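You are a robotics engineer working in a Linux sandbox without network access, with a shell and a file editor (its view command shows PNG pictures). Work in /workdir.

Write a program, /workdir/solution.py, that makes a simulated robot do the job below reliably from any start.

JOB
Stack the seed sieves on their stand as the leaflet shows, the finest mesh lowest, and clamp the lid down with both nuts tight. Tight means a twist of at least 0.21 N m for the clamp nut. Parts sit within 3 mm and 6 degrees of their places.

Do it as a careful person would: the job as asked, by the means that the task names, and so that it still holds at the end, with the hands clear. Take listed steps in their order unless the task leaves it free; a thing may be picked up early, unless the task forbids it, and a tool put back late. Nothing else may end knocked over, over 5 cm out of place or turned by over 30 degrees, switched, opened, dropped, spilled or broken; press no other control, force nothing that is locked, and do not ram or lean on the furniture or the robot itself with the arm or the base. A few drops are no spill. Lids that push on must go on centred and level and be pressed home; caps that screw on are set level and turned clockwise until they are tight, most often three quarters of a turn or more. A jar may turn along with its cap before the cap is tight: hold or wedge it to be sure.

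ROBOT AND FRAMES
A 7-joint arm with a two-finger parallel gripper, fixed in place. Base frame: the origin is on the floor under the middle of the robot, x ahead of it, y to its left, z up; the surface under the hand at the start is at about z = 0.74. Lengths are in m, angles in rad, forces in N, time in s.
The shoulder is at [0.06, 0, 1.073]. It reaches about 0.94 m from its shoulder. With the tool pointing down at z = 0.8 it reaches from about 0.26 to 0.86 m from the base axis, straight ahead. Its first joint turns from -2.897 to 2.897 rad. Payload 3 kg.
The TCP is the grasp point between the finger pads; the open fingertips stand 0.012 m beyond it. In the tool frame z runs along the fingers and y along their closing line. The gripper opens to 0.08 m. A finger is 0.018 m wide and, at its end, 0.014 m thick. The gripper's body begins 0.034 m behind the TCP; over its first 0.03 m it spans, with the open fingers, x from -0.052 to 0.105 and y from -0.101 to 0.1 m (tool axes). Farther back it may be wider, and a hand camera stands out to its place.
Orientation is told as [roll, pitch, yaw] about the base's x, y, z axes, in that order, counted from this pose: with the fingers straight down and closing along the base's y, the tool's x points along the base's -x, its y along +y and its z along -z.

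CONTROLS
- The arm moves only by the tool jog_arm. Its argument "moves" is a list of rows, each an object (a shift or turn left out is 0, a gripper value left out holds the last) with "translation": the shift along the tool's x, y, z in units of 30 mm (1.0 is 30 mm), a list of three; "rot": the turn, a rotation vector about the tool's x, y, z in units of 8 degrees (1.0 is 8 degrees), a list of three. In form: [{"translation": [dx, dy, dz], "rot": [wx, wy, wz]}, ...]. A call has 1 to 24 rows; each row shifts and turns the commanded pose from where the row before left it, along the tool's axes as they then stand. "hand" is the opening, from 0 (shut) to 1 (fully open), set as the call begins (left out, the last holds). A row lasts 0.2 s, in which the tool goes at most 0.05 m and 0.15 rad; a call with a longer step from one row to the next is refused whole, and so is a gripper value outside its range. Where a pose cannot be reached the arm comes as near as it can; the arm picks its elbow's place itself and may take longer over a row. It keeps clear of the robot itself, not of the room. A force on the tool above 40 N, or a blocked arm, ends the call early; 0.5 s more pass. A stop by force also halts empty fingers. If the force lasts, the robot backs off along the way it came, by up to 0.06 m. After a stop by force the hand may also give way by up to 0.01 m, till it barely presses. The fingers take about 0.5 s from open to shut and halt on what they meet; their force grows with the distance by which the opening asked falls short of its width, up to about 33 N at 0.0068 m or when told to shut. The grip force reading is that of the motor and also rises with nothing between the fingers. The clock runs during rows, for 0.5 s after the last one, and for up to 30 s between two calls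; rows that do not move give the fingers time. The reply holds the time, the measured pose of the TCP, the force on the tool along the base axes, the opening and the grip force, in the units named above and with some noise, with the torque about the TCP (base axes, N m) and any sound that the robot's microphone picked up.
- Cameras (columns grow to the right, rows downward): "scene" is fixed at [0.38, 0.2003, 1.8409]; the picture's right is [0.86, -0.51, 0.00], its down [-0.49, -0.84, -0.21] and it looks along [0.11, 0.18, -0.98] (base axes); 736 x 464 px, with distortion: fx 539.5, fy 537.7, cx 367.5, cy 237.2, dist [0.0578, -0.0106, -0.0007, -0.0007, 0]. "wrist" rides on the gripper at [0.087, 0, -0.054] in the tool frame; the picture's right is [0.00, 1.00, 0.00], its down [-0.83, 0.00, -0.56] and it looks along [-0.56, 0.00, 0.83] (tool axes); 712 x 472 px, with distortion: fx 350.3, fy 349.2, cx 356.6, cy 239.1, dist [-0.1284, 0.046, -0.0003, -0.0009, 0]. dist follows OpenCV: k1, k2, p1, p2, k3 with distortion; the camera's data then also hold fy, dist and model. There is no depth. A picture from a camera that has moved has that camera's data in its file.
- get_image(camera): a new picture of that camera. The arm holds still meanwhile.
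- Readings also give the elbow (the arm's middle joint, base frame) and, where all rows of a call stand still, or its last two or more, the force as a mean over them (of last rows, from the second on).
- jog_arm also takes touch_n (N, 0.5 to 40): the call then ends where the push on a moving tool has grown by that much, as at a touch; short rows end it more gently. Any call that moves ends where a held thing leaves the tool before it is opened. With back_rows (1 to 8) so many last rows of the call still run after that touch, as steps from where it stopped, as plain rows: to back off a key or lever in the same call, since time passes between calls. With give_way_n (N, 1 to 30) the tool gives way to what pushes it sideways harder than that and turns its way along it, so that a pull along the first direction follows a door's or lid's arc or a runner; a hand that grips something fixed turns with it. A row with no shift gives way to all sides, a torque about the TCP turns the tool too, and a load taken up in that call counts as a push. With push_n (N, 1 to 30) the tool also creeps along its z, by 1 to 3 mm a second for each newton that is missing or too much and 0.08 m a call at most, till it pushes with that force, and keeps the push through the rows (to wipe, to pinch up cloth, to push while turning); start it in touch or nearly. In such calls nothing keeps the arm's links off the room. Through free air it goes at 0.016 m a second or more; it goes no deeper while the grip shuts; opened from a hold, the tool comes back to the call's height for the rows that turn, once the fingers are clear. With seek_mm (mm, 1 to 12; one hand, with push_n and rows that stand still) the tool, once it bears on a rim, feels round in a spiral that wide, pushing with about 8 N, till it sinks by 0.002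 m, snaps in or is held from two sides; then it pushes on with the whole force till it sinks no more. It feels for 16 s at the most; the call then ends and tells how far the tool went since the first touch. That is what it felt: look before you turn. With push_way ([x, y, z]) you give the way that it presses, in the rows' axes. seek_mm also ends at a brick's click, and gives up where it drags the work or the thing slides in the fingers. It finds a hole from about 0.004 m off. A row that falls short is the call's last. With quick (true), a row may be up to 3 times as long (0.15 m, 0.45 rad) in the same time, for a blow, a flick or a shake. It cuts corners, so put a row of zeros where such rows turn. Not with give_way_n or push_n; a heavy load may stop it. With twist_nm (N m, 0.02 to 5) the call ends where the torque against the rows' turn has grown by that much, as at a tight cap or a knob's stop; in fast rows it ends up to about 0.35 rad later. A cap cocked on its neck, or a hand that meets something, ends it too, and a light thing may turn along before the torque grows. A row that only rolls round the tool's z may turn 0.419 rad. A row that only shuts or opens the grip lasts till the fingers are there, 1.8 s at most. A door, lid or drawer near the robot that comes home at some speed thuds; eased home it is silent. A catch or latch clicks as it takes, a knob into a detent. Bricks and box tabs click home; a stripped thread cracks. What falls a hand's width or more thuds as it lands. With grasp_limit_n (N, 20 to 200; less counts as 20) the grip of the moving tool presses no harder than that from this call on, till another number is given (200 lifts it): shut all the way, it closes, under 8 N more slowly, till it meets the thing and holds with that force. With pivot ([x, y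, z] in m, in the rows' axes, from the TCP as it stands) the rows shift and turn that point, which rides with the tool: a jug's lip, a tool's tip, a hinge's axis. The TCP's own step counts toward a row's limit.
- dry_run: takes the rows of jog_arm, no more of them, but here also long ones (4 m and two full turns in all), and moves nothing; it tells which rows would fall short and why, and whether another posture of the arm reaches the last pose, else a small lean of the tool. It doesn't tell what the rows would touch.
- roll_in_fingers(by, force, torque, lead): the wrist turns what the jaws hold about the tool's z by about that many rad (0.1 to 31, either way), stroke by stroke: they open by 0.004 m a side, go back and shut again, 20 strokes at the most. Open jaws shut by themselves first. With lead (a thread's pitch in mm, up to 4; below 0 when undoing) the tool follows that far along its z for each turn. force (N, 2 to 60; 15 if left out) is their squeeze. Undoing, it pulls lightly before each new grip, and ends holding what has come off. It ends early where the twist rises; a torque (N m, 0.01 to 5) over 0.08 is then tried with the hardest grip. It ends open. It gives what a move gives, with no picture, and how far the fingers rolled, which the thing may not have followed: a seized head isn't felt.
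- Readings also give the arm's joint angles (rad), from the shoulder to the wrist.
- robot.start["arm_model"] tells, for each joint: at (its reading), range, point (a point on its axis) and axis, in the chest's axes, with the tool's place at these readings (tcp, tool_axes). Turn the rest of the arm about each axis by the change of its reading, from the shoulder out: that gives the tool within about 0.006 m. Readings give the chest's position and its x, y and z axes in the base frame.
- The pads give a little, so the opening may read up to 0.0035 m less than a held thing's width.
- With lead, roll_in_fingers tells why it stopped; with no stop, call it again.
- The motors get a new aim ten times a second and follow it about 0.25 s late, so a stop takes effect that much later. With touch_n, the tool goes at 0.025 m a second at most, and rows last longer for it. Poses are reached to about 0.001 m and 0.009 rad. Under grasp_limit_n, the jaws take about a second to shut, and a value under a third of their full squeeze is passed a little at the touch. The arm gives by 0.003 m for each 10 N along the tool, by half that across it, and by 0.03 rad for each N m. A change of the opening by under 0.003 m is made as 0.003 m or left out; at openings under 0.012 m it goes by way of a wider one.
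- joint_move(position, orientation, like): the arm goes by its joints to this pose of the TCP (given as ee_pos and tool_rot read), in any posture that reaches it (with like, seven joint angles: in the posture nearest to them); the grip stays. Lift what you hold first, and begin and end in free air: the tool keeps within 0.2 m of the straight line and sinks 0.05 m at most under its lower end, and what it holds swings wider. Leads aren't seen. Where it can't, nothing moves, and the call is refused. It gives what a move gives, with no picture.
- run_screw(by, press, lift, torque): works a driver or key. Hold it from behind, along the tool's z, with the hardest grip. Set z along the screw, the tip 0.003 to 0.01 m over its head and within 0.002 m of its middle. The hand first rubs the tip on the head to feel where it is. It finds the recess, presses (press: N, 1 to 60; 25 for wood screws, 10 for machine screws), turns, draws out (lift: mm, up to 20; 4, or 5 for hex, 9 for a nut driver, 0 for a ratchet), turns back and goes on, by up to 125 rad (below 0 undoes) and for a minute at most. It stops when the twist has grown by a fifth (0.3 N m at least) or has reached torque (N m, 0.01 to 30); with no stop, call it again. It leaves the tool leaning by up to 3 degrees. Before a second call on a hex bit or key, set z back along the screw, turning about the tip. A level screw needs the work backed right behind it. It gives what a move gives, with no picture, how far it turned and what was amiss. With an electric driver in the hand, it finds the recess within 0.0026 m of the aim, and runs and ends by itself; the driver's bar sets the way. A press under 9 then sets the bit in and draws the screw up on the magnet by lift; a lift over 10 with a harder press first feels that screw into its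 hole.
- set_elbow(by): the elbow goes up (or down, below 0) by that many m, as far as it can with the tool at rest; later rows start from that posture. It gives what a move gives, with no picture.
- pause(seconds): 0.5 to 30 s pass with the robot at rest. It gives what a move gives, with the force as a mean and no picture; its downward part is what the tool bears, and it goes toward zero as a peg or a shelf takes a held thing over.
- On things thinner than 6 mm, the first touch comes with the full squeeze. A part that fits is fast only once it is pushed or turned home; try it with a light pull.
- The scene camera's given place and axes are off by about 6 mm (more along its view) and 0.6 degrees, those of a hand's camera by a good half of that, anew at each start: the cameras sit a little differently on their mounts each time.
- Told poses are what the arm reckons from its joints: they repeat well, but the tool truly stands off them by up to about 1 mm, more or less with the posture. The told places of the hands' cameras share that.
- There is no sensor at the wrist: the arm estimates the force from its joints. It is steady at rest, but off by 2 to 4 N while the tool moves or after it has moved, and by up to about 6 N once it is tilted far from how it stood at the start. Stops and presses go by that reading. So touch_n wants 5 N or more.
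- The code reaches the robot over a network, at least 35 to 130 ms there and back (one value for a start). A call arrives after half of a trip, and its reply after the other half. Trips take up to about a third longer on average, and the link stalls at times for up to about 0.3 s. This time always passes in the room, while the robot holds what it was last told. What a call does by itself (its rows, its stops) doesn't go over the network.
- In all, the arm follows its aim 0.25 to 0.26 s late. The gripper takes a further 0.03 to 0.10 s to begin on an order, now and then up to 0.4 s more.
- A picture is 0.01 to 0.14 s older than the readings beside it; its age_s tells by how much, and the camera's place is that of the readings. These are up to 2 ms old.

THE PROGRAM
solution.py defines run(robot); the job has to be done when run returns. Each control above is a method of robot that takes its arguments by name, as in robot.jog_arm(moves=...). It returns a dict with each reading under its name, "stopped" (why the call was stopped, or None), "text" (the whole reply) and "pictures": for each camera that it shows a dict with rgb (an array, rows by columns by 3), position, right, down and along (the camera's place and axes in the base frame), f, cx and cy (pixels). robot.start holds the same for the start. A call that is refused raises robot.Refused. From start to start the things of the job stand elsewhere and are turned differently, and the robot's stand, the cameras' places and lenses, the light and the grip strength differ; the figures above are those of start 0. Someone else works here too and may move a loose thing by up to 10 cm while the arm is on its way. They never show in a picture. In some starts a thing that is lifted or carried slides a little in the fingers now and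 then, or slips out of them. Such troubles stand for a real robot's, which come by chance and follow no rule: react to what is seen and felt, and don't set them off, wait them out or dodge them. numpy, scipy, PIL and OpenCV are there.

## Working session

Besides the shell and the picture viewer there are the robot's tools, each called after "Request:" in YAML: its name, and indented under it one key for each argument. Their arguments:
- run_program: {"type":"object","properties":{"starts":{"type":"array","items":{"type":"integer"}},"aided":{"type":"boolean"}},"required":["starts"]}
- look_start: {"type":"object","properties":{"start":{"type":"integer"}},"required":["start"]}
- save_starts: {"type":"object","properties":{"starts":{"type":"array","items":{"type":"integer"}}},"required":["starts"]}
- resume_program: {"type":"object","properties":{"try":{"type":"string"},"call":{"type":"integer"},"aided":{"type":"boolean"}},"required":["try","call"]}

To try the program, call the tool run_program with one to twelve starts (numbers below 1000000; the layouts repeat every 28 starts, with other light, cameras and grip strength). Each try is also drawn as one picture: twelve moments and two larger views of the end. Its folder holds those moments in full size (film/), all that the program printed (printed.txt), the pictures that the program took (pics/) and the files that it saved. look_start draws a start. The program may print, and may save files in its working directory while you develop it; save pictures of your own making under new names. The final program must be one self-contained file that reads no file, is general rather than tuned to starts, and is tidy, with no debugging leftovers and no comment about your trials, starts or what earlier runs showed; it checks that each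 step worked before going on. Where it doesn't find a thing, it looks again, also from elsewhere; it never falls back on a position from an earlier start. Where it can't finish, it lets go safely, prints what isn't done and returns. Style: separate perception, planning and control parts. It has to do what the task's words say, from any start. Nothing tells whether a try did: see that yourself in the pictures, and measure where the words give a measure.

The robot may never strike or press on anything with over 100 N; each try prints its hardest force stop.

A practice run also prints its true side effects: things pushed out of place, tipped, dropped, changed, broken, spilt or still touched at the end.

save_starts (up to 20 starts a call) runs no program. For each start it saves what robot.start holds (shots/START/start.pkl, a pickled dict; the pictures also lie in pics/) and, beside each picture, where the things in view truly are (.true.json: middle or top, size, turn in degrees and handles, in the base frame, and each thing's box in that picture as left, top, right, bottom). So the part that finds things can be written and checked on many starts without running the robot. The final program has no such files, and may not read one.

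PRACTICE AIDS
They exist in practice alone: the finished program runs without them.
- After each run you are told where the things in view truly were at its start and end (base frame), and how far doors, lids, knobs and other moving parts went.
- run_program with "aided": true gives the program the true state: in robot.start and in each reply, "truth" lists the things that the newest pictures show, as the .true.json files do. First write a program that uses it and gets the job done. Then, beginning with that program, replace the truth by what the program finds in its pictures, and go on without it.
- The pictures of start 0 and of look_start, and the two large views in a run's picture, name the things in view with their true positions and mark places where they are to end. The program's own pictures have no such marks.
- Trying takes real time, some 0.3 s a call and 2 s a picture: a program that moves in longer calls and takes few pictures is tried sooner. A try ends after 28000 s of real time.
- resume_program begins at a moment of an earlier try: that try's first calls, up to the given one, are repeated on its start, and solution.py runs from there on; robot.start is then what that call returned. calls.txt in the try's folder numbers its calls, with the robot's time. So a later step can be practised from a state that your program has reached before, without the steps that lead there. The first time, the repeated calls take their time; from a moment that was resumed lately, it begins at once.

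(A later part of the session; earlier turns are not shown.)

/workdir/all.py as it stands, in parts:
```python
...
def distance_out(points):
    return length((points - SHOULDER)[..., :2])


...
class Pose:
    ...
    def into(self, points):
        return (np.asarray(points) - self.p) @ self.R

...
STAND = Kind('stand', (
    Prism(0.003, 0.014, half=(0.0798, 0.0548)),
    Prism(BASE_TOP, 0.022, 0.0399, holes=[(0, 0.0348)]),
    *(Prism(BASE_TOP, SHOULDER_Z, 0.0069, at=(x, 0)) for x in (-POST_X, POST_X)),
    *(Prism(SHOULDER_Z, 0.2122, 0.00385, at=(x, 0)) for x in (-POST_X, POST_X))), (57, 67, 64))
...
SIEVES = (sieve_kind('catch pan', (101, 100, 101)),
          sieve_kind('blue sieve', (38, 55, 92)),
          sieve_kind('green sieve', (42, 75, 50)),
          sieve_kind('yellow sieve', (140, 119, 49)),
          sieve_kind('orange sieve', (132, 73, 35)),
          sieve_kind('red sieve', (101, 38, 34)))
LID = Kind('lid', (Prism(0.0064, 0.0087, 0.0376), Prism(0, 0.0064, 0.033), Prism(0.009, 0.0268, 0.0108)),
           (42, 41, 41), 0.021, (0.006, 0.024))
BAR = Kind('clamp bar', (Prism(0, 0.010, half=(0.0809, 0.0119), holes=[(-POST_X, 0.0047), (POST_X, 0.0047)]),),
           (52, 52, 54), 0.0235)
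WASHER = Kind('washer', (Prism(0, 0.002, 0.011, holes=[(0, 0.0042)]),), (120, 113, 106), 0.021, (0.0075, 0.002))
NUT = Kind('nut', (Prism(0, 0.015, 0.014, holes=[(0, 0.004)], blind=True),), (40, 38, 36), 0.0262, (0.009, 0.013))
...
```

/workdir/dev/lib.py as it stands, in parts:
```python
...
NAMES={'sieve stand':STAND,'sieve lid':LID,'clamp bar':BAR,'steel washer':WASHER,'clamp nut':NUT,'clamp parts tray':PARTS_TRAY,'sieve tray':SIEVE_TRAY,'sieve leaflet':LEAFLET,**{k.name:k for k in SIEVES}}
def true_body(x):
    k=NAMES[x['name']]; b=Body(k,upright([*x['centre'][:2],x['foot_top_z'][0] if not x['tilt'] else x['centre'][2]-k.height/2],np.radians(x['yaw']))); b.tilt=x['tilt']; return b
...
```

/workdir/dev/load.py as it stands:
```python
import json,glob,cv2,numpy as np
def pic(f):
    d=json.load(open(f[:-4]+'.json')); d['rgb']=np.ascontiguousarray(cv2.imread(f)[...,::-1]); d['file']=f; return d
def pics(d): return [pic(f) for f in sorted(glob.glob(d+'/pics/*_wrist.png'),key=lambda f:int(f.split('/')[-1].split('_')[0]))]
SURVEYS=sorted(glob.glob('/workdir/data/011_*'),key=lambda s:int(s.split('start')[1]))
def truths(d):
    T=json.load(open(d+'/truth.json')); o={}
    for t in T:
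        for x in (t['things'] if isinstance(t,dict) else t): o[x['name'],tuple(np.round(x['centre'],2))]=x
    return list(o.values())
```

View /workdir/v/m.png

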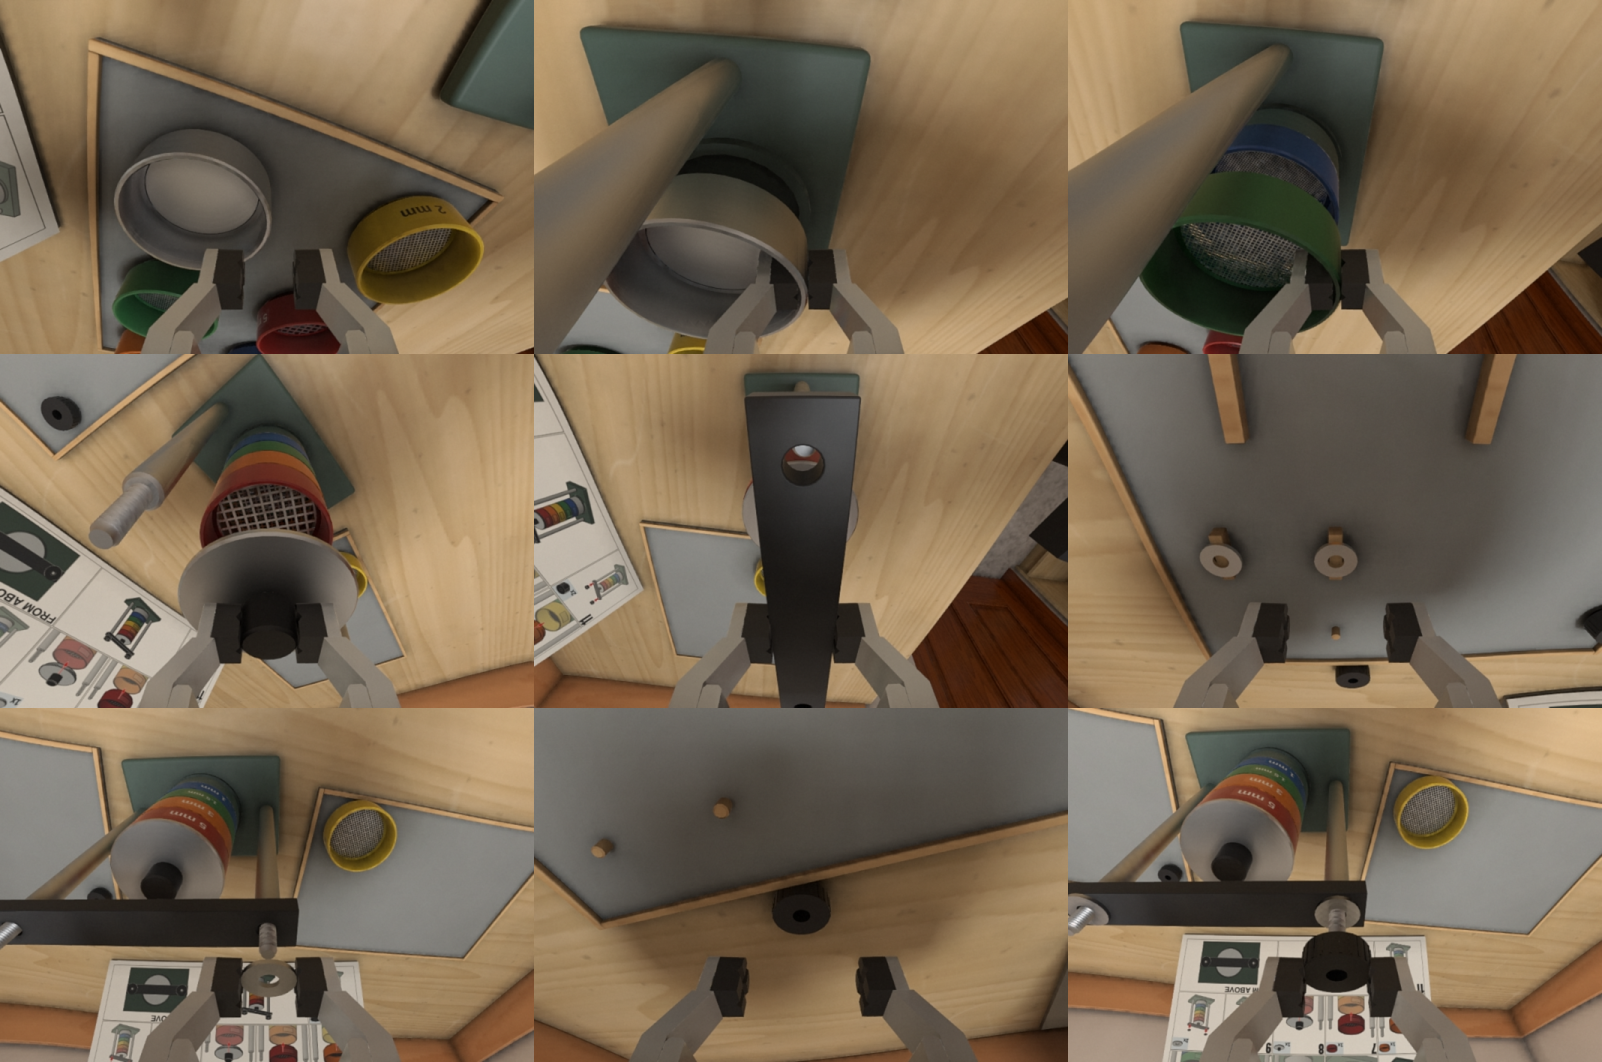

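```bash
cd /workdir && for r in 006 007; do echo == $r; cut -c1-230 runs/${r}_start8/printed.txt | head -24; done; echo; grep -E "^(in|set|pause|down|shut)" runs/008_start8/printed.txt | cut -c1-260 | sed -n '1,10p;36,60p'; cat runs/009_start8/printed.txt | cut -c1-600 | head -12
```

```text
== 006
jm [ 0.57  0.49  0.    1.56 -0.    1.09 -1.57] [0.55, 0.492, 0.028, 1.559, -0.016, 1.094, -1.564] 4.5
   err [ 0.07 -0.51  0.1 ] [2.5 1.6 1.3]
   err [ 0.07  0.59 -0.3 ] [-6.1  2.  -0.7]
   err [-0.43 -0.31  0.3 ] [3.4 2.2 0.3]
   err [-0.73 -0.51  0.1 ] [ 3.8 -5.9 -0.7]
[{'name': 'catch pan', 'centre': [0.694, 0.409, 0.76], 'size': [0.077, 0.077, 0.03], 'yaw': -78.0, 'tilt': 0, 'foot_top_z': [0.745, 0.775]}]
catch pan down time=11.4 ee_pos=[0.6641, 0.3893, 0.7674] tool_rot=[0.003, 0.004, 2.143] ft_force=[-0.3, 0.4, 1.0] torque=[-0.14, 0.03, -0.03] width=0.0201 grasp_force=0.0 stopped=None 
shut time=12.9 ee_pos=[0.664, 0.3895, 0.7677] tool_rot=[0.0, 0.003, 2.147] ft_force=[-0.6, 1.0, 2.3] torque=[-0.06, -0.07, -0.01] width=0.0041 grasp_force=24.1 stopped=None mean force: [-0.4, 0.76, 2.01]
up time=14.0 ee_pos=[0.663, 0.3893, 0.819] tool_rot=[0.009, 0.0, 2.136] ft_force=[-0.5, 0.3, 0.0] torque=[0.09, 0.05, -0.01] width=0.0041 grasp_force=23.6 stopped=None 
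[{'name': 'catch pan', 'centre': [0.693, 0.409, 0.811], 'size': [0.077, 0.077, 0.03], 'yaw': -79.0, 'tilt': 1, 'foot_top_z': [0.795, 0.827]}]
STOP time: 22.7
ee_pos: [0.5409, 0.1916, 0.8146]
tool_rot: [-0.021, -0.005, 1.763]
ft_force: [-4.0, 1.1, 3.4]
torque: [0.17, -0.34, -0.08]
width: 0.0041
grasp_force: 23.6
joint angles: [0.471, 0.379, -0.082, 2.342, 0.082, 0.4, -1.443]
elbow: [0.2349, 0.0821, 1.336]
joints allow a turn about the tool's z of: [4.189, -2.967]
chest position: [-0.0001, 0.0002, 1.0729]
chest axes: [[1.0, 0.0, 0.0001], [0.0, 1.0, 0.0], [-0.0001, 0.0, 1.0]]
stopped in row 3: the force on the tool changed by as much as was asked; the commanded pose now lies on the row's line, as far along as the tool got
in time=22.7 ee_pos=[0.5409, 0.1916, 0.8146] tool_rot=[-0.021, -0.005, 1.763] ft_force=[-4.0, 1.1, 3.4] torque=[0.17, -0.34, -0.08] width=0.0041 grasp_force=23.6 stopped=stopped in row 3: the force on the tool changed by as much a
== 007
jm [ 0.43 -0.13  0.    2.36 -0.    0.91  0.08] [0.44, -0.127, -0.014, 2.356, 0.002, 0.916, 0.075] 2.5
jm 2.5 [-0.1  0.   0. ] [ 1.8  3.8 -1. ] [0.44, -0.127, -0.014, 2.356, 0.002, 0.916, 0.075] [-1.4, 1.1, 2.1]
pause 3.5 [ 0.  -0.2 -0.1] [ 1.8  3.8 -1. ] [0.44, -0.127, -0.014, 2.356, 0.002, 0.915, 0.075] [-1.4, 0.9, 2.1]
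pause 4.5 [ 0.  -0.2 -0.1] [ 1.8  3.8 -1. ] [0.44, -0.127, -0.014, 2.356, 0.002, 0.915, 0.075] [-1.5, 1.0, 2.2]
pause 5.6 [ 0.  -0.2 -0.1] [ 1.8  3.8 -1. ] [0.44, -0.127, -0.014, 2.356, 0.002, 0.915, 0.075] [-1.4, 0.9, 2.2]
step [0. 0. 0.] 1 0 {} 6.3 [ 0.  -0.2 -0.1] [ 1.8  3.8 -1. ] [0.44, -0.127, -0.014, 2.356, 0.002, 0.915, 0.075] [-1.4, 0.9, 2.1]
step [0. 0. 0.] 1 0 {} 7.1 [ 0.  -0.2 -0.1] [ 1.8  3.8 -1. ] [0.44, -0.127, -0.014, 2.356, 0.002, 0.915, 0.075] [-1.5, 0.8, 2.1]
step [0. 0. 0.] 1 0 {} 7.9 [ 0.  -0.2 -0.1] [ 1.8  3.8 -1. ] [0.44, -0.127, -0.014, 2.356, 0.002, 0.915, 0.075] [-1.4, 1.0, 2.2]
step [0. 0. 0.] 1 0 {} 8.6 [ 0.  -0.2 -0.1] [ 1.8  3.8 -1. ] [0.44, -0.127, -0.014, 2.356, 0.002, 0.915, 0.075] [-1.4, 1.0, 2.2]
step [30.  0.  0.] 1 0 {} 9.5 [ 0.6 -0.1 -0.3] [ 1.9  0.7 -1. ] [0.428, -0.047, -0.026, 2.267, 0.0, 0.923, 0.052] [-1.9, 0.5, 0.9]
pause 10.5 [ 0.3  0.2 -0.3] [ 2.6 -1.2 -1. ] [0.428, -0.049, -0.024, 2.269, 0.0, 0.92, 0.054] [-2.0, 0.3, 1.0]
pause 11.6 [ 0.3  0.2 -0.3] [ 2.6 -1.2 -1. ] [0.428, -0.049, -0.024, 2.269, 0.0, 0.922, 0.054] [-2.0, 0.4, 1.0]
pause 12.6 [ 0.3  0.1 -0.3] [ 2.6 -1.2 -1. ] [0.428, -0.049, -0.024, 2.269, 0.0, 0.922, 0.054] [-2.0, 0.3, 1.0]
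step [0. 0. 0.] 1 0 {} 13.4 [ 0.3  0.2 -0.3] [ 2.6 -1.2 -1. ] [0.428, -0.049, -0.024, 2.269, 0.0, 0.922, 0.054] [-2.0, 0.2, 1.0]
step [0. 0. 0.] 1 0 {} 14.1 [ 0.3  0.2 -0.3] [ 2.6 -1.2 -1. ] [0.428, -0.049, -0.024, 2.269, 0.0, 0.922, 0.054] [-1.9, 0.3, 1.2]
step [0.3 0.  0. ] 1 0 {} 14.9 [ 0.   0.2 -0.3] [ 2.6 -1.2 -1. ] [0.428, -0.049, -0.024, 2.269, 0.0, 0.922, 0.054] [-1.9, 0.2, 1.0]
step [0.3 0.  0. ] 1 0 {} 15.6 [-0.3  0.1 -0.3] [ 2.6 -1.2 -1. ] [0.428, -0.049, -0.024, 2.269, 0.0, 0.922, 0.054] [-2.2, 0.4, 0.9]
step [0.3 0.  0. ] 1 0 {} 16.4 [0.  0.  0.2] [ 2.6 -1.2 -1. ] [0.428, -0.049, -0.024, 2.265, 0.0, 0.923, 0.054] [-0.7, -0.2, 1.9]
step [0.3 0.  0. ] 1 0 {} 17.1 [-0.3  0.1  0.3] [ 2.6 -1.2 -1. ] [0.428, -0.049, -0.024, 2.265, 0.0, 0.923, 0.054] [-0.9, -0.2, 1.8]
step [0.3 0.  0. ] 1 0 {} 17.9 [0.3 0.3 0.1] [ 2.6 -1.2 -1. ] [0.428, -0.045, -0.026, 2.262, 0.0, 0.923, 0.052] [-2.2, 0.4, 0.6]
step [0.3 0.  0. ] 1 0 {} 18.7 [0.  0.4 0.2] [ 2.6 -1.2 -1. ] [0.428, -0.045, -0.026, 2.262, 0.0, 0.923, 0.052] [-2.3, 0.3, 0.8]
step [-0.3  0.   0. ] 1 0 {} 19.4 [0.3 0.4 0.2] [ 2.6 -1.2 -1. ] [0.428, -0.045, -0.026, 2.262, 0.0, 0.923, 0.052] [-2.2, 0.3, 0.8]
step [-0.3  0.   0. ] 1 0 {} 20.2 [0.6 0.4 0.2] [ 2.6 -1.2 -1. ] [0.428, -0.045, -0.026, 2.262, 0.0, 0.923, 0.052] [-2.1, 0.3, 0.7]
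step [-0.3  0.   0. ] 1 0 {} 20.9 [0.  0.3 0.2] [ 2.6 -1.2 -1. ] [0.428, -0.049, -0.024, 2.265, 0.0, 0.923, 0.054] [-1.4, 0.3, 1.3]

down time=8.4 ee_pos=[0.6633, 0.3892, 0.7689] tool_rot=[-0.002, 0.0, 2.147] ft_force=[-1.0, 0.6, 2.2] torque=[-0.01, -0.21, 0.16] width=0.0201 grasp_force=0.1 stopped=None 
shut time=10.0 ee_pos=[0.6633, 0.3892, 0.7692] tool_rot=[-0.003, 0.0, 2.147] ft_force=[-1.1, 0.9, 2.8] torque=[0.01, -0.25, 0.17] width=0.0041 grasp_force=23.5 stopped=None mean force: [-1.06, 0.8, 2.62]
in time=24.8 ee_pos=[0.5661, 0.1907, 0.8005] tool_rot=[-0.004, -0.004, 2.023] ft_force=[-1.1, -1.0, 1.2] torque=[0.08, -0.08, -0.03] width=0.0041 grasp_force=24.0 stopped=None 
set time=28.2 ee_pos=[0.5662, 0.1909, 0.7802] tool_rot=[-0.005, -0.004, 2.023] ft_force=[-1.7, 0.1, 3.3] torque=[0.09, -0.06, 0.06] width=0.0041 grasp_force=23.8 stopped=stopped in row 13: the force on the tool changed by as much as was asked; the commanded po
pause time=29.3 ee_pos=[0.5662, 0.1909, 0.7802] tool_rot=[-0.005, -0.004, 2.023] ft_force=[-1.7, 0.5, 3.2] torque=[0.06, -0.06, 0.06] width=0.0041 grasp_force=23.8 stopped=None mean force: [-1.65, 0.41, 3.11]
down time=39.4 ee_pos=[0.5202, 0.5638, 0.7686] tool_rot=[0.002, 0.0, 2.459] ft_force=[-1.0, 1.2, 1.8] torque=[-0.14, -0.16, -0.03] width=0.0201 grasp_force=0.1 stopped=None 
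shut time=41.0 ee_pos=[0.5203, 0.5639, 0.7691] tool_rot=[0.0, 0.0, 2.459] ft_force=[-1.0, 0.7, 2.3] torque=[-0.11, -0.18, -0.05] width=0.0037 grasp_force=23.9 stopped=None mean force: [-0.95, 0.76, 2.25]
in time=54.9 ee_pos=[0.5655, 0.1907, 0.8241] tool_rot=[0.0, -0.002, 2.019] ft_force=[-0.6, 0.8, 1.8] torque=[0.0, -0.14, -0.06] width=0.0037 grasp_force=24.1 stopped=None 
set time=58.3 ee_pos=[0.5662, 0.1911, 0.8034] tool_rot=[-0.009, 0.0, 2.02] ft_force=[-1.6, 0.1, 2.1] torque=[0.04, -0.15, 0.0] width=0.0037 grasp_force=23.2 stopped=stopped in row 13: the force on the tool changed by as much as was asked; the commanded pose no
pause time=59.4 ee_pos=[0.5662, 0.191, 0.8038] tool_rot=[-0.004, -0.003, 2.02] ft_force=[-1.7, 0.1, 2.4] torque=[0.05, -0.22, -0.15] width=0.0037 grasp_force=23.9 stopped=None mean force: [-1.68, 0.23, 2.36]
down time=204.2 ee_pos=[0.6542, -0.1162, 0.763] tool_rot=[0.004, 0.0, 1.744] ft_force=[-1.1, 0.4, 2.9] torque=[0.05, -0.05, -0.11] width=0.0452 grasp_force=0.1 stopped=None stops so far: 1, the hardest at 339 N
shut time=205.8 ee_pos=[0.6542, -0.1162, 0.7631] tool_rot=[0.004, 0.0, 1.745] ft_force=[-1.8, 0.5, 4.5] torque=[-0.1, -0.07, -0.15] width=0.0235 grasp_force=24.5 stopped=None mean force: [-0.94, 0.45, 2.96] | stops so far: 1, the hardest at 339 N
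in time=215.0 ee_pos=[0.5988, 0.2062, 0.9735] tool_rot=[-0.002, -0.002, 1.927] ft_force=[-2.3, 0.0, 3.0] torque=[0.15, -0.27, -0.08] width=0.0235 grasp_force=23.8 stopped=None stops so far: 1, the hardest at 339 N
set time=219.8 ee_pos=[0.5989, 0.2066, 0.9377] tool_rot=[-0.002, -0.002, 1.927] ft_force=[-1.8, 1.2, 2.7] torque=[-0.07, -0.09, -0.21] width=0.0235 grasp_force=24.1 stopped=stopped in row 20: the force on the tool changed by as much as was asked; the commanded
pause time=220.9 ee_pos=[0.5989, 0.2067, 0.9377] tool_rot=[-0.002, -0.002, 1.927] ft_force=[-1.6, 1.3, 2.7] torque=[-0.08, -0.09, -0.2] width=0.0235 grasp_force=24.4 stopped=None mean force: [-1.88, 1.18, 3.06] | stops so far: 1, the hardest at 339 N
down time=230.7 ee_pos=[0.7339, -0.1121, 0.7601] tool_rot=[0.003, 0.0, 0.176] ft_force=[0.2, -0.4, 1.5] torque=[-0.03, 0.1, 0.05] width=0.0394 grasp_force=0.0 stopped=None stops so far: 1, the hardest at 339 N
shut time=232.3 ee_pos=[0.7338, -0.112, 0.7601] tool_rot=[0.003, 0.0, 0.176] ft_force=[0.2, -0.6, 1.9] torque=[-0.02, 0.09, 0.06] width=0.0211 grasp_force=24.1 stopped=None mean force: [0.16, -0.57, 1.78] | stops so far: 1, the hardest at 339 N
in time=241.6 ee_pos=[0.5757, 0.269, 0.9719] tool_rot=[0.003, 0.003, 0.352] ft_force=[-0.9, 0.2, 1.7] torque=[-0.03, -0.05, 0.04] width=0.0211 grasp_force=24.0 stopped=None stops so far: 1, the hardest at 339 N
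set time=245.0 ee_pos=[0.5757, 0.2694, 0.9498] tool_rot=[0.002, 0.001, 0.351] ft_force=[-1.2, -0.1, 3.1] torque=[-0.1, 0.02, 0.02] width=0.0211 grasp_force=23.8 stopped=stopped in row 14: the force on the tool changed by as much as was asked; the commanded pos
pause time=246.1 ee_pos=[0.5756, 0.2694, 0.9498] tool_rot=[0.0, 0.002, 0.351] ft_force=[-0.9, 0.1, 2.9] torque=[-0.07, 0.02, 0.01] width=0.0211 grasp_force=23.5 stopped=None mean force: [-1.06, 0.11, 3.22] | stops so far: 1, the hardest at 339 N
down time=256.8 ee_pos=[0.7445, -0.1713, 0.7605] tool_rot=[0.0, 0.002, 0.18] ft_force=[-0.4, 1.1, 1.2] torque=[-0.11, 0.06, -0.05] width=0.0401 grasp_force=0.0 stopped=None stops so far: 1, the hardest at 339 N
shut time=258.3 ee_pos=[0.7445, -0.1713, 0.7605] tool_rot=[0.0, 0.002, 0.18] ft_force=[-0.4, 1.0, 1.0] torque=[-0.1, 0.05, -0.04] width=0.0211 grasp_force=24.1 stopped=None mean force: [-0.46, 1.0, 1.06] | stops so far: 1, the hardest at 339 N
in time=266.0 ee_pos=[0.6211, 0.1451, 0.9713] tool_rot=[0.002, 0.003, 0.351] ft_force=[-1.1, 0.9, 1.8] torque=[-0.2, -0.04, -0.15] width=0.0204 grasp_force=24.5 stopped=None stops so far: 1, the hardest at 339 N
set time=268.6 ee_pos=[0.6216, 0.1452, 0.9599] tool_rot=[0.002, 0.003, 0.351] ft_force=[-1.8, -0.2, 0.8] torque=[0.16, -0.13, -0.07] width=0.0204 grasp_force=24.1 stopped=stopped in row 9: the force on the tool changed by as much as was asked; the commanded po
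pause time=269.6 ee_pos=[0.6217, 0.1452, 0.9598] tool_rot=[0.002, 0.003, 0.351] ft_force=[-1.8, -0.3, 0.5] torque=[0.16, -0.12, -0.07] width=0.0204 grasp_force=23.7 stopped=None mean force: [-1.69, -0.21, 0.61] | stops so far: 1, the hardest at 339 N
down time=279.1 ee_pos=[0.8588, -0.0757, 0.762] tool_rot=[0.002, -0.096, -0.103] ft_force=[0.5, 0.9, 3.2] torque=[0.11, 0.2, -0.03] width=0.0452 grasp_force=0.0 stopped=stopped in row 1: the force on the tool changed by as much as was asked; the commanded pose
shut time=280.7 ee_pos=[0.8588, -0.076, 0.762] tool_rot=[0.002, -0.096, -0.103] ft_force=[0.4, 0.2, 2.4] torque=[0.13, 0.2, -0.03] width=0.0252 grasp_force=24.0 stopped=None mean force: [0.44, 0.34, 2.67] | stops so far: 1, the hardest at 339 N
in time=288.6 ee_pos=[0.5762, 0.2689, 0.9801] tool_rot=[-0.003, -0.103, 0.351] ft_force=[-1.6, 0.2, 2.3] torque=[-0.01, -0.04, 0.07] width=0.0252 grasp_force=24.0 stopped=None stops so far: 1, the hardest at 339 N
set time=290.9 ee_pos=[0.5755, 0.2692, 0.9691] tool_rot=[-0.001, -0.103, 0.352] ft_force=[-1.1, 1.2, 1.9] torque=[-0.17, 0.04, -0.07] width=0.0252 grasp_force=24.6 stopped=stopped in row 8: the force on the tool changed by as much as was asked; the commanded p
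pause time=291.9 ee_pos=[0.5755, 0.2692, 0.9691] tool_rot=[-0.001, -0.103, 0.352] ft_force=[-1.2, 1.1, 1.5] torque=[-0.15, 0.03, -0.06] width=0.0252 grasp_force=24.5 stopped=None mean force: [-1.16, 1.15, 1.7] | stops so far: 1, the hardest at 339 N
dict_keys(['stopped', 'text', 'time', 'ee_pos', 'tool_rot', 'ft_force', 'mean force', 'torque', 'width', 'grasp_force', 'joint angles', 'elbow', 'chest position', 'chest axes', 'stops so far', 'truth', 'pictures', 'arm_model'])
time=293.2 ee_pos=[0.5755, 0.2691, 0.9691] tool_rot=[-0.002, -0.103, 0.353] ft_force=[-1.1, 1.2, 1.6] torque=[-0.2, 0.03, -0.09] width=0.0401 grasp_force=0.1 stopped=None mean force: [-1.15, 1.13, 1.61] | stops so far: 1, the hardest at 339 N
   TRUE [('clamp nut', [0.575, 0.269, 0.954], -46.0, 0), ('clamp nut', [0.763, 0.095, 0.752], -157.0, 0), ('sieve stand', [0.598, 0.207, 0.846], -70.0, 0)]
time=294.6 ee_pos=[0.5757, 0.2682, 0.9634] tool_rot=[0.004, 0.0, 0.353] ft_force=[-2.2, 0.5, 0.6] torque=[0.0, -0.18, 0.01] width=0.0401 grasp_force=0.1 stopped=None stops so far: 1, the hardest at 339 N
   TRUE [('clamp nut', [0.575, 0.269, 0.954], -46.0, 0), ('clamp nut', [0.763, 0.095, 0.752], -157.0, 0), ('sieve stand', [0.598, 0.207, 0.846], -70.0, 0)]
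3 time=311.5 ee_pos=[0.5756, 0.2687, 0.963] tool_rot=[0.005, 0.002, -0.56] ft_force=[-1.0, 1.1, 1.4] torque=[-0.14, 0.1, 0.04] width=0.0401 grasp_force=0.2 stopped=None mean force: [-0.94, 1.02, 1.39] | stops so far: 1, the hardest at 339 N | fingers rolled: 3.002 | strokes: 3
   TRUE [('clamp nut', [0.575, 0.269, 0.954], 141.0, 0), ('clamp nut', [0.763, 0.095, 0.752], -157.0, 0), ('sieve stand', [0.598, 0.207, 0.846], -70.0, 0)]
6.28 time=337.7 ee_pos=[0.5755, 0.2687, 0.9614] tool_rot=[0.012, 0.007, -0.546] ft_force=[-1.4, 0.1, 2.1] torque=[0.12, -0.08, 0.09] width=0.0422 grasp_force=0.0 stopped=None mean force: [-1.29, 0.01, 2.08] | stops so far: 1, the hardest at 339 N | fingers rolled: 6.283 | strokes: 3
   TRUE [('clamp nut', [0.575, 0.269, 0.953], 141.0, 0), ('clamp nut', [0.763, 0.095, 0.752], -157.0, 0), ('sieve stand', [0.598, 0.207, 0.846], -70.0, 0)]
12.56 time=385.0 ee_pos=[0.5751, 0.2688, 0.9595] tool_rot=[0.019, 0.0, -0.548] ft_force=[-1.0, -0.3, 0.4] torque=[0.04, 0.02, -0.13] width=0.0422 grasp_force=0.0 stopped=None mean force: [-1.11, -0.29, 0.39] | stops so far: 1, the hardest at 339 N | fingers rolled: 12.566 | strokes: 5
   TRUE [('clamp nut', [0.575, 0.269, 0.95], 140.0, 0), ('clamp nut', [0.763, 0.095, 0.752], -157.0, 0), ('sieve stand', [0.598, 0.207, 0.846], -70.0, 0)]
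31 time=452.2 ee_pos=[0.5759, 0.2683, 0.956] tool_rot=[0.017, -0.003, -0.562] ft_force=[-1.1, 1.1, 2.1] torque=[-0.01, 0.06, -0.14] width=0.0425 grasp_force=0.1 stopped=the twist at the wrist rose to the torque asked for mean force: [-1.08, 1.12, 2.13] | stops so far: 1, the hardest at 339 N | fingers rolled: 16.284 | strokes: 7 | stopped: the twist at the wrist rose to the torque asked for
```

```bash
cd /workdir/dev && ls ../shots/0 ../shots/0/pics; python3 - <<'E'
from lib import *
import json
for s in range(28):
    o={}
    for f in glob.glob(f'../shots/{s}/pics/*.true.json'):
        t=json.load(open(f))
        for x in (t['things'] if isinstance(t,dict) else t): o[x['name'],tuple(np.round(x['centre'],2))]=x
    B=[true_body(x) for x in o.values() if x['name'] in NAMES]
    st=[b for b in B if b.kind is STAND][0]
    print(s,len(B),'stand %.2f'%distance_out(st.pose.p),'sv %.3f'%max(distance_out(b.pose.p) for b in B if b.kind in SIEVES),' '.join(f"{b.kind.name[:3]} {distance_out(b.pose.p):.3f}"+(f"(t{b.tilt} {np.round(st.pose.into(b.pose.p)[:2],2)})" if b.kind is NUT else '') for k in (LID,BAR,WASHER,NUT) for b in B if b.kind is k))
E
```

```text
../shots/0:
pics
start.pkl

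../shots/0/pics:
000_scene.json
000_scene.png
000_scene.true.json
000_wrist.json
000_wrist.png
000_wrist.true.json
0 14 stand 0.61 sv 0.839 lid 0.613 cla 0.609 was 0.687 was 0.710 nut 0.809(t0 [0.39 0.17]) nut 0.731(t0 [0.22 0.13])
1 14 stand 0.61 sv 0.853 lid 0.684 cla 0.663 was 0.740 was 0.765 nut 0.778(t0 [0.26 0.15]) nut 0.854(t0 [0.39 0.19])
2 16 stand 0.57 sv 0.810 lid 0.684 cla 0.595 was 0.673 was 0.699 nut 0.820(t19 [0.44 0.13]) nut 0.732(t0 [0.33 0.09])
3 13 stand 0.63 sv 0.842 lid 0.672 cla 0.652 was 0.729 was 0.754 nut 0.755(t0 [0.26 0.12]) nut 0.795(t0 [0.31 0.15])
4 14 stand 0.47 sv 0.764 lid 0.598 cla 0.534 was 0.611 was 0.638 nut 0.724(t18 [0.33 0.2 ]) nut 0.838(t0 [0.42 0.29])
5 13 stand 0.60 sv 0.817 lid 0.547 cla 0.562 was 0.640 was 0.663 nut 0.790(t18 [0.42 0.13]) nut 0.758(t0 [0.31 0.14])
6 15 stand 0.47 sv 0.718 lid 0.596 cla 0.588 was 0.660 was 0.694 nut 0.749(t0 [0.33 0.19]) nut 0.834(t0 [0.44 0.23])
7 14 stand 0.51 sv 0.727 lid 0.517 cla 0.559 was 0.632 was 0.664 nut 0.633(t0 [0.16 0.12]) nut 0.761(t0 [0.34 0.21])
8 13 stand 0.58 sv 0.852 lid 0.663 cla 0.605 was 0.683 was 0.706 nut 0.803(t0 [0.36 0.15]) nut 0.709(t0 [0.16 0.12])
9 13 stand 0.52 sv 0.788 lid 0.661 cla 0.615 was 0.689 was 0.721 nut 0.814(t0 [0.46 0.14]) nut 0.713(t0 [0.31 0.11])
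10 14 stand 0.63 sv 0.819 lid 0.693 cla 0.630 was 0.704 was 0.735 nut 0.818(t19 [0.32 0.18]) nut 0.795(t0 [0.38 0.13])
11 14 stand 0.53 sv 0.817 lid 0.604 cla 0.495 was 0.574 was 0.595 nut 0.700(t0 [0.35 0.14]) nut 0.714(t0 [0.46 0.1 ])
12 14 stand 0.49 sv 0.744 lid 0.622 cla 0.540 was 0.616 was 0.645 nut 0.706(t0 [0.34 0.14]) nut 0.765(t17 [0.43 0.15])
13 14 stand 0.53 sv 0.785 lid 0.618 cla 0.589 was 0.666 was 0.693 nut 0.744(t0 [0.3  0.17]) nut 0.825(t17 [0.45 0.18])
14 11 stand 0.58 sv 0.816 lid 0.607 cla 0.639 was 0.715 was 0.743 nut 0.822(t0 [0.42 0.11]) nut 0.782(t0 [0.3  0.13])
15 14 stand 0.55 sv 0.760 lid 0.643 cla 0.581 was 0.656 was 0.686 nut 0.757(t17 [0.28 0.19]) nut 0.754(t0 [0.42 0.14])
16 13 stand 0.58 sv 0.833 lid 0.688 cla 0.650 was 0.727 was 0.753 nut 0.800(t0 [0.29 0.19]) nut 0.851(t0 [0.35 0.23])
17 13 stand 0.62 sv 0.838 lid 0.663 cla 0.601 was 0.680 was 0.702 nut 0.816(t18 [0.44 0.13]) nut 0.766(t0 [0.39 0.1 ])
18 14 stand 0.53 sv 0.807 lid 0.613 cla 0.545 was 0.624 was 0.645 nut 0.656(t0 [0.13 0.14]) nut 0.720(t0 [0.41 0.14])
19 14 stand 0.50 sv 0.724 lid 0.606 cla 0.582 was 0.655 was 0.687 nut 0.785(t0 [0.36 0.22]) nut 0.682(t0 [0.27 0.14])
20 13 stand 0.56 sv 0.775 lid 0.675 cla 0.642 was 0.716 was 0.747 nut 0.797(t0 [0.31 0.17]) nut 0.883(t0 [0.44 0.2 ])
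21 13 stand 0.64 sv 0.806 lid 0.733 cla 0.675 was 0.749 was 0.780 nut 0.855(t0 [0.3  0.12]) nut 0.868(t0 [0.42 0.06])
22 14 stand 0.53 sv 0.716 lid 0.614 cla 0.583 was 0.656 was 0.689 nut 0.712(t0 [0.28 0.15]) nut 0.756(t0 [0.4  0.15])
23 14 stand 0.54 sv 0.720 lid 0.627 cla 0.583 was 0.656 was 0.689 nut 0.700(t0 [0.26 0.12]) nut 0.783(t21 [0.36 0.17])
24 14 stand 0.49 sv 0.725 lid 0.661 cla 0.642 was 0.710 was 0.747 nut 0.875(t20 [0.39 0.31]) nut 0.736(t0 [0.23 0.22])
25 14 stand 0.55 sv 0.718 lid 0.526 cla 0.593 was 0.665 was 0.698 nut 0.719(t0 [0.29 0.12]) nut 0.736(t0 [0.21 0.16])
26 14 stand 0.60 sv 0.839 lid 0.645 cla 0.577 was 0.656 was 0.678 nut 0.722(t0 [0.34 0.07]) nut 0.766(t0 [0.4  0.08])
27 13 stand 0.51 sv 0.808 lid 0.502 cla 0.573 was 0.646 was 0.678 nut 0.731(t0 [0.45 0.03]) nut 0.689(t0 [0.32 0.08])
```

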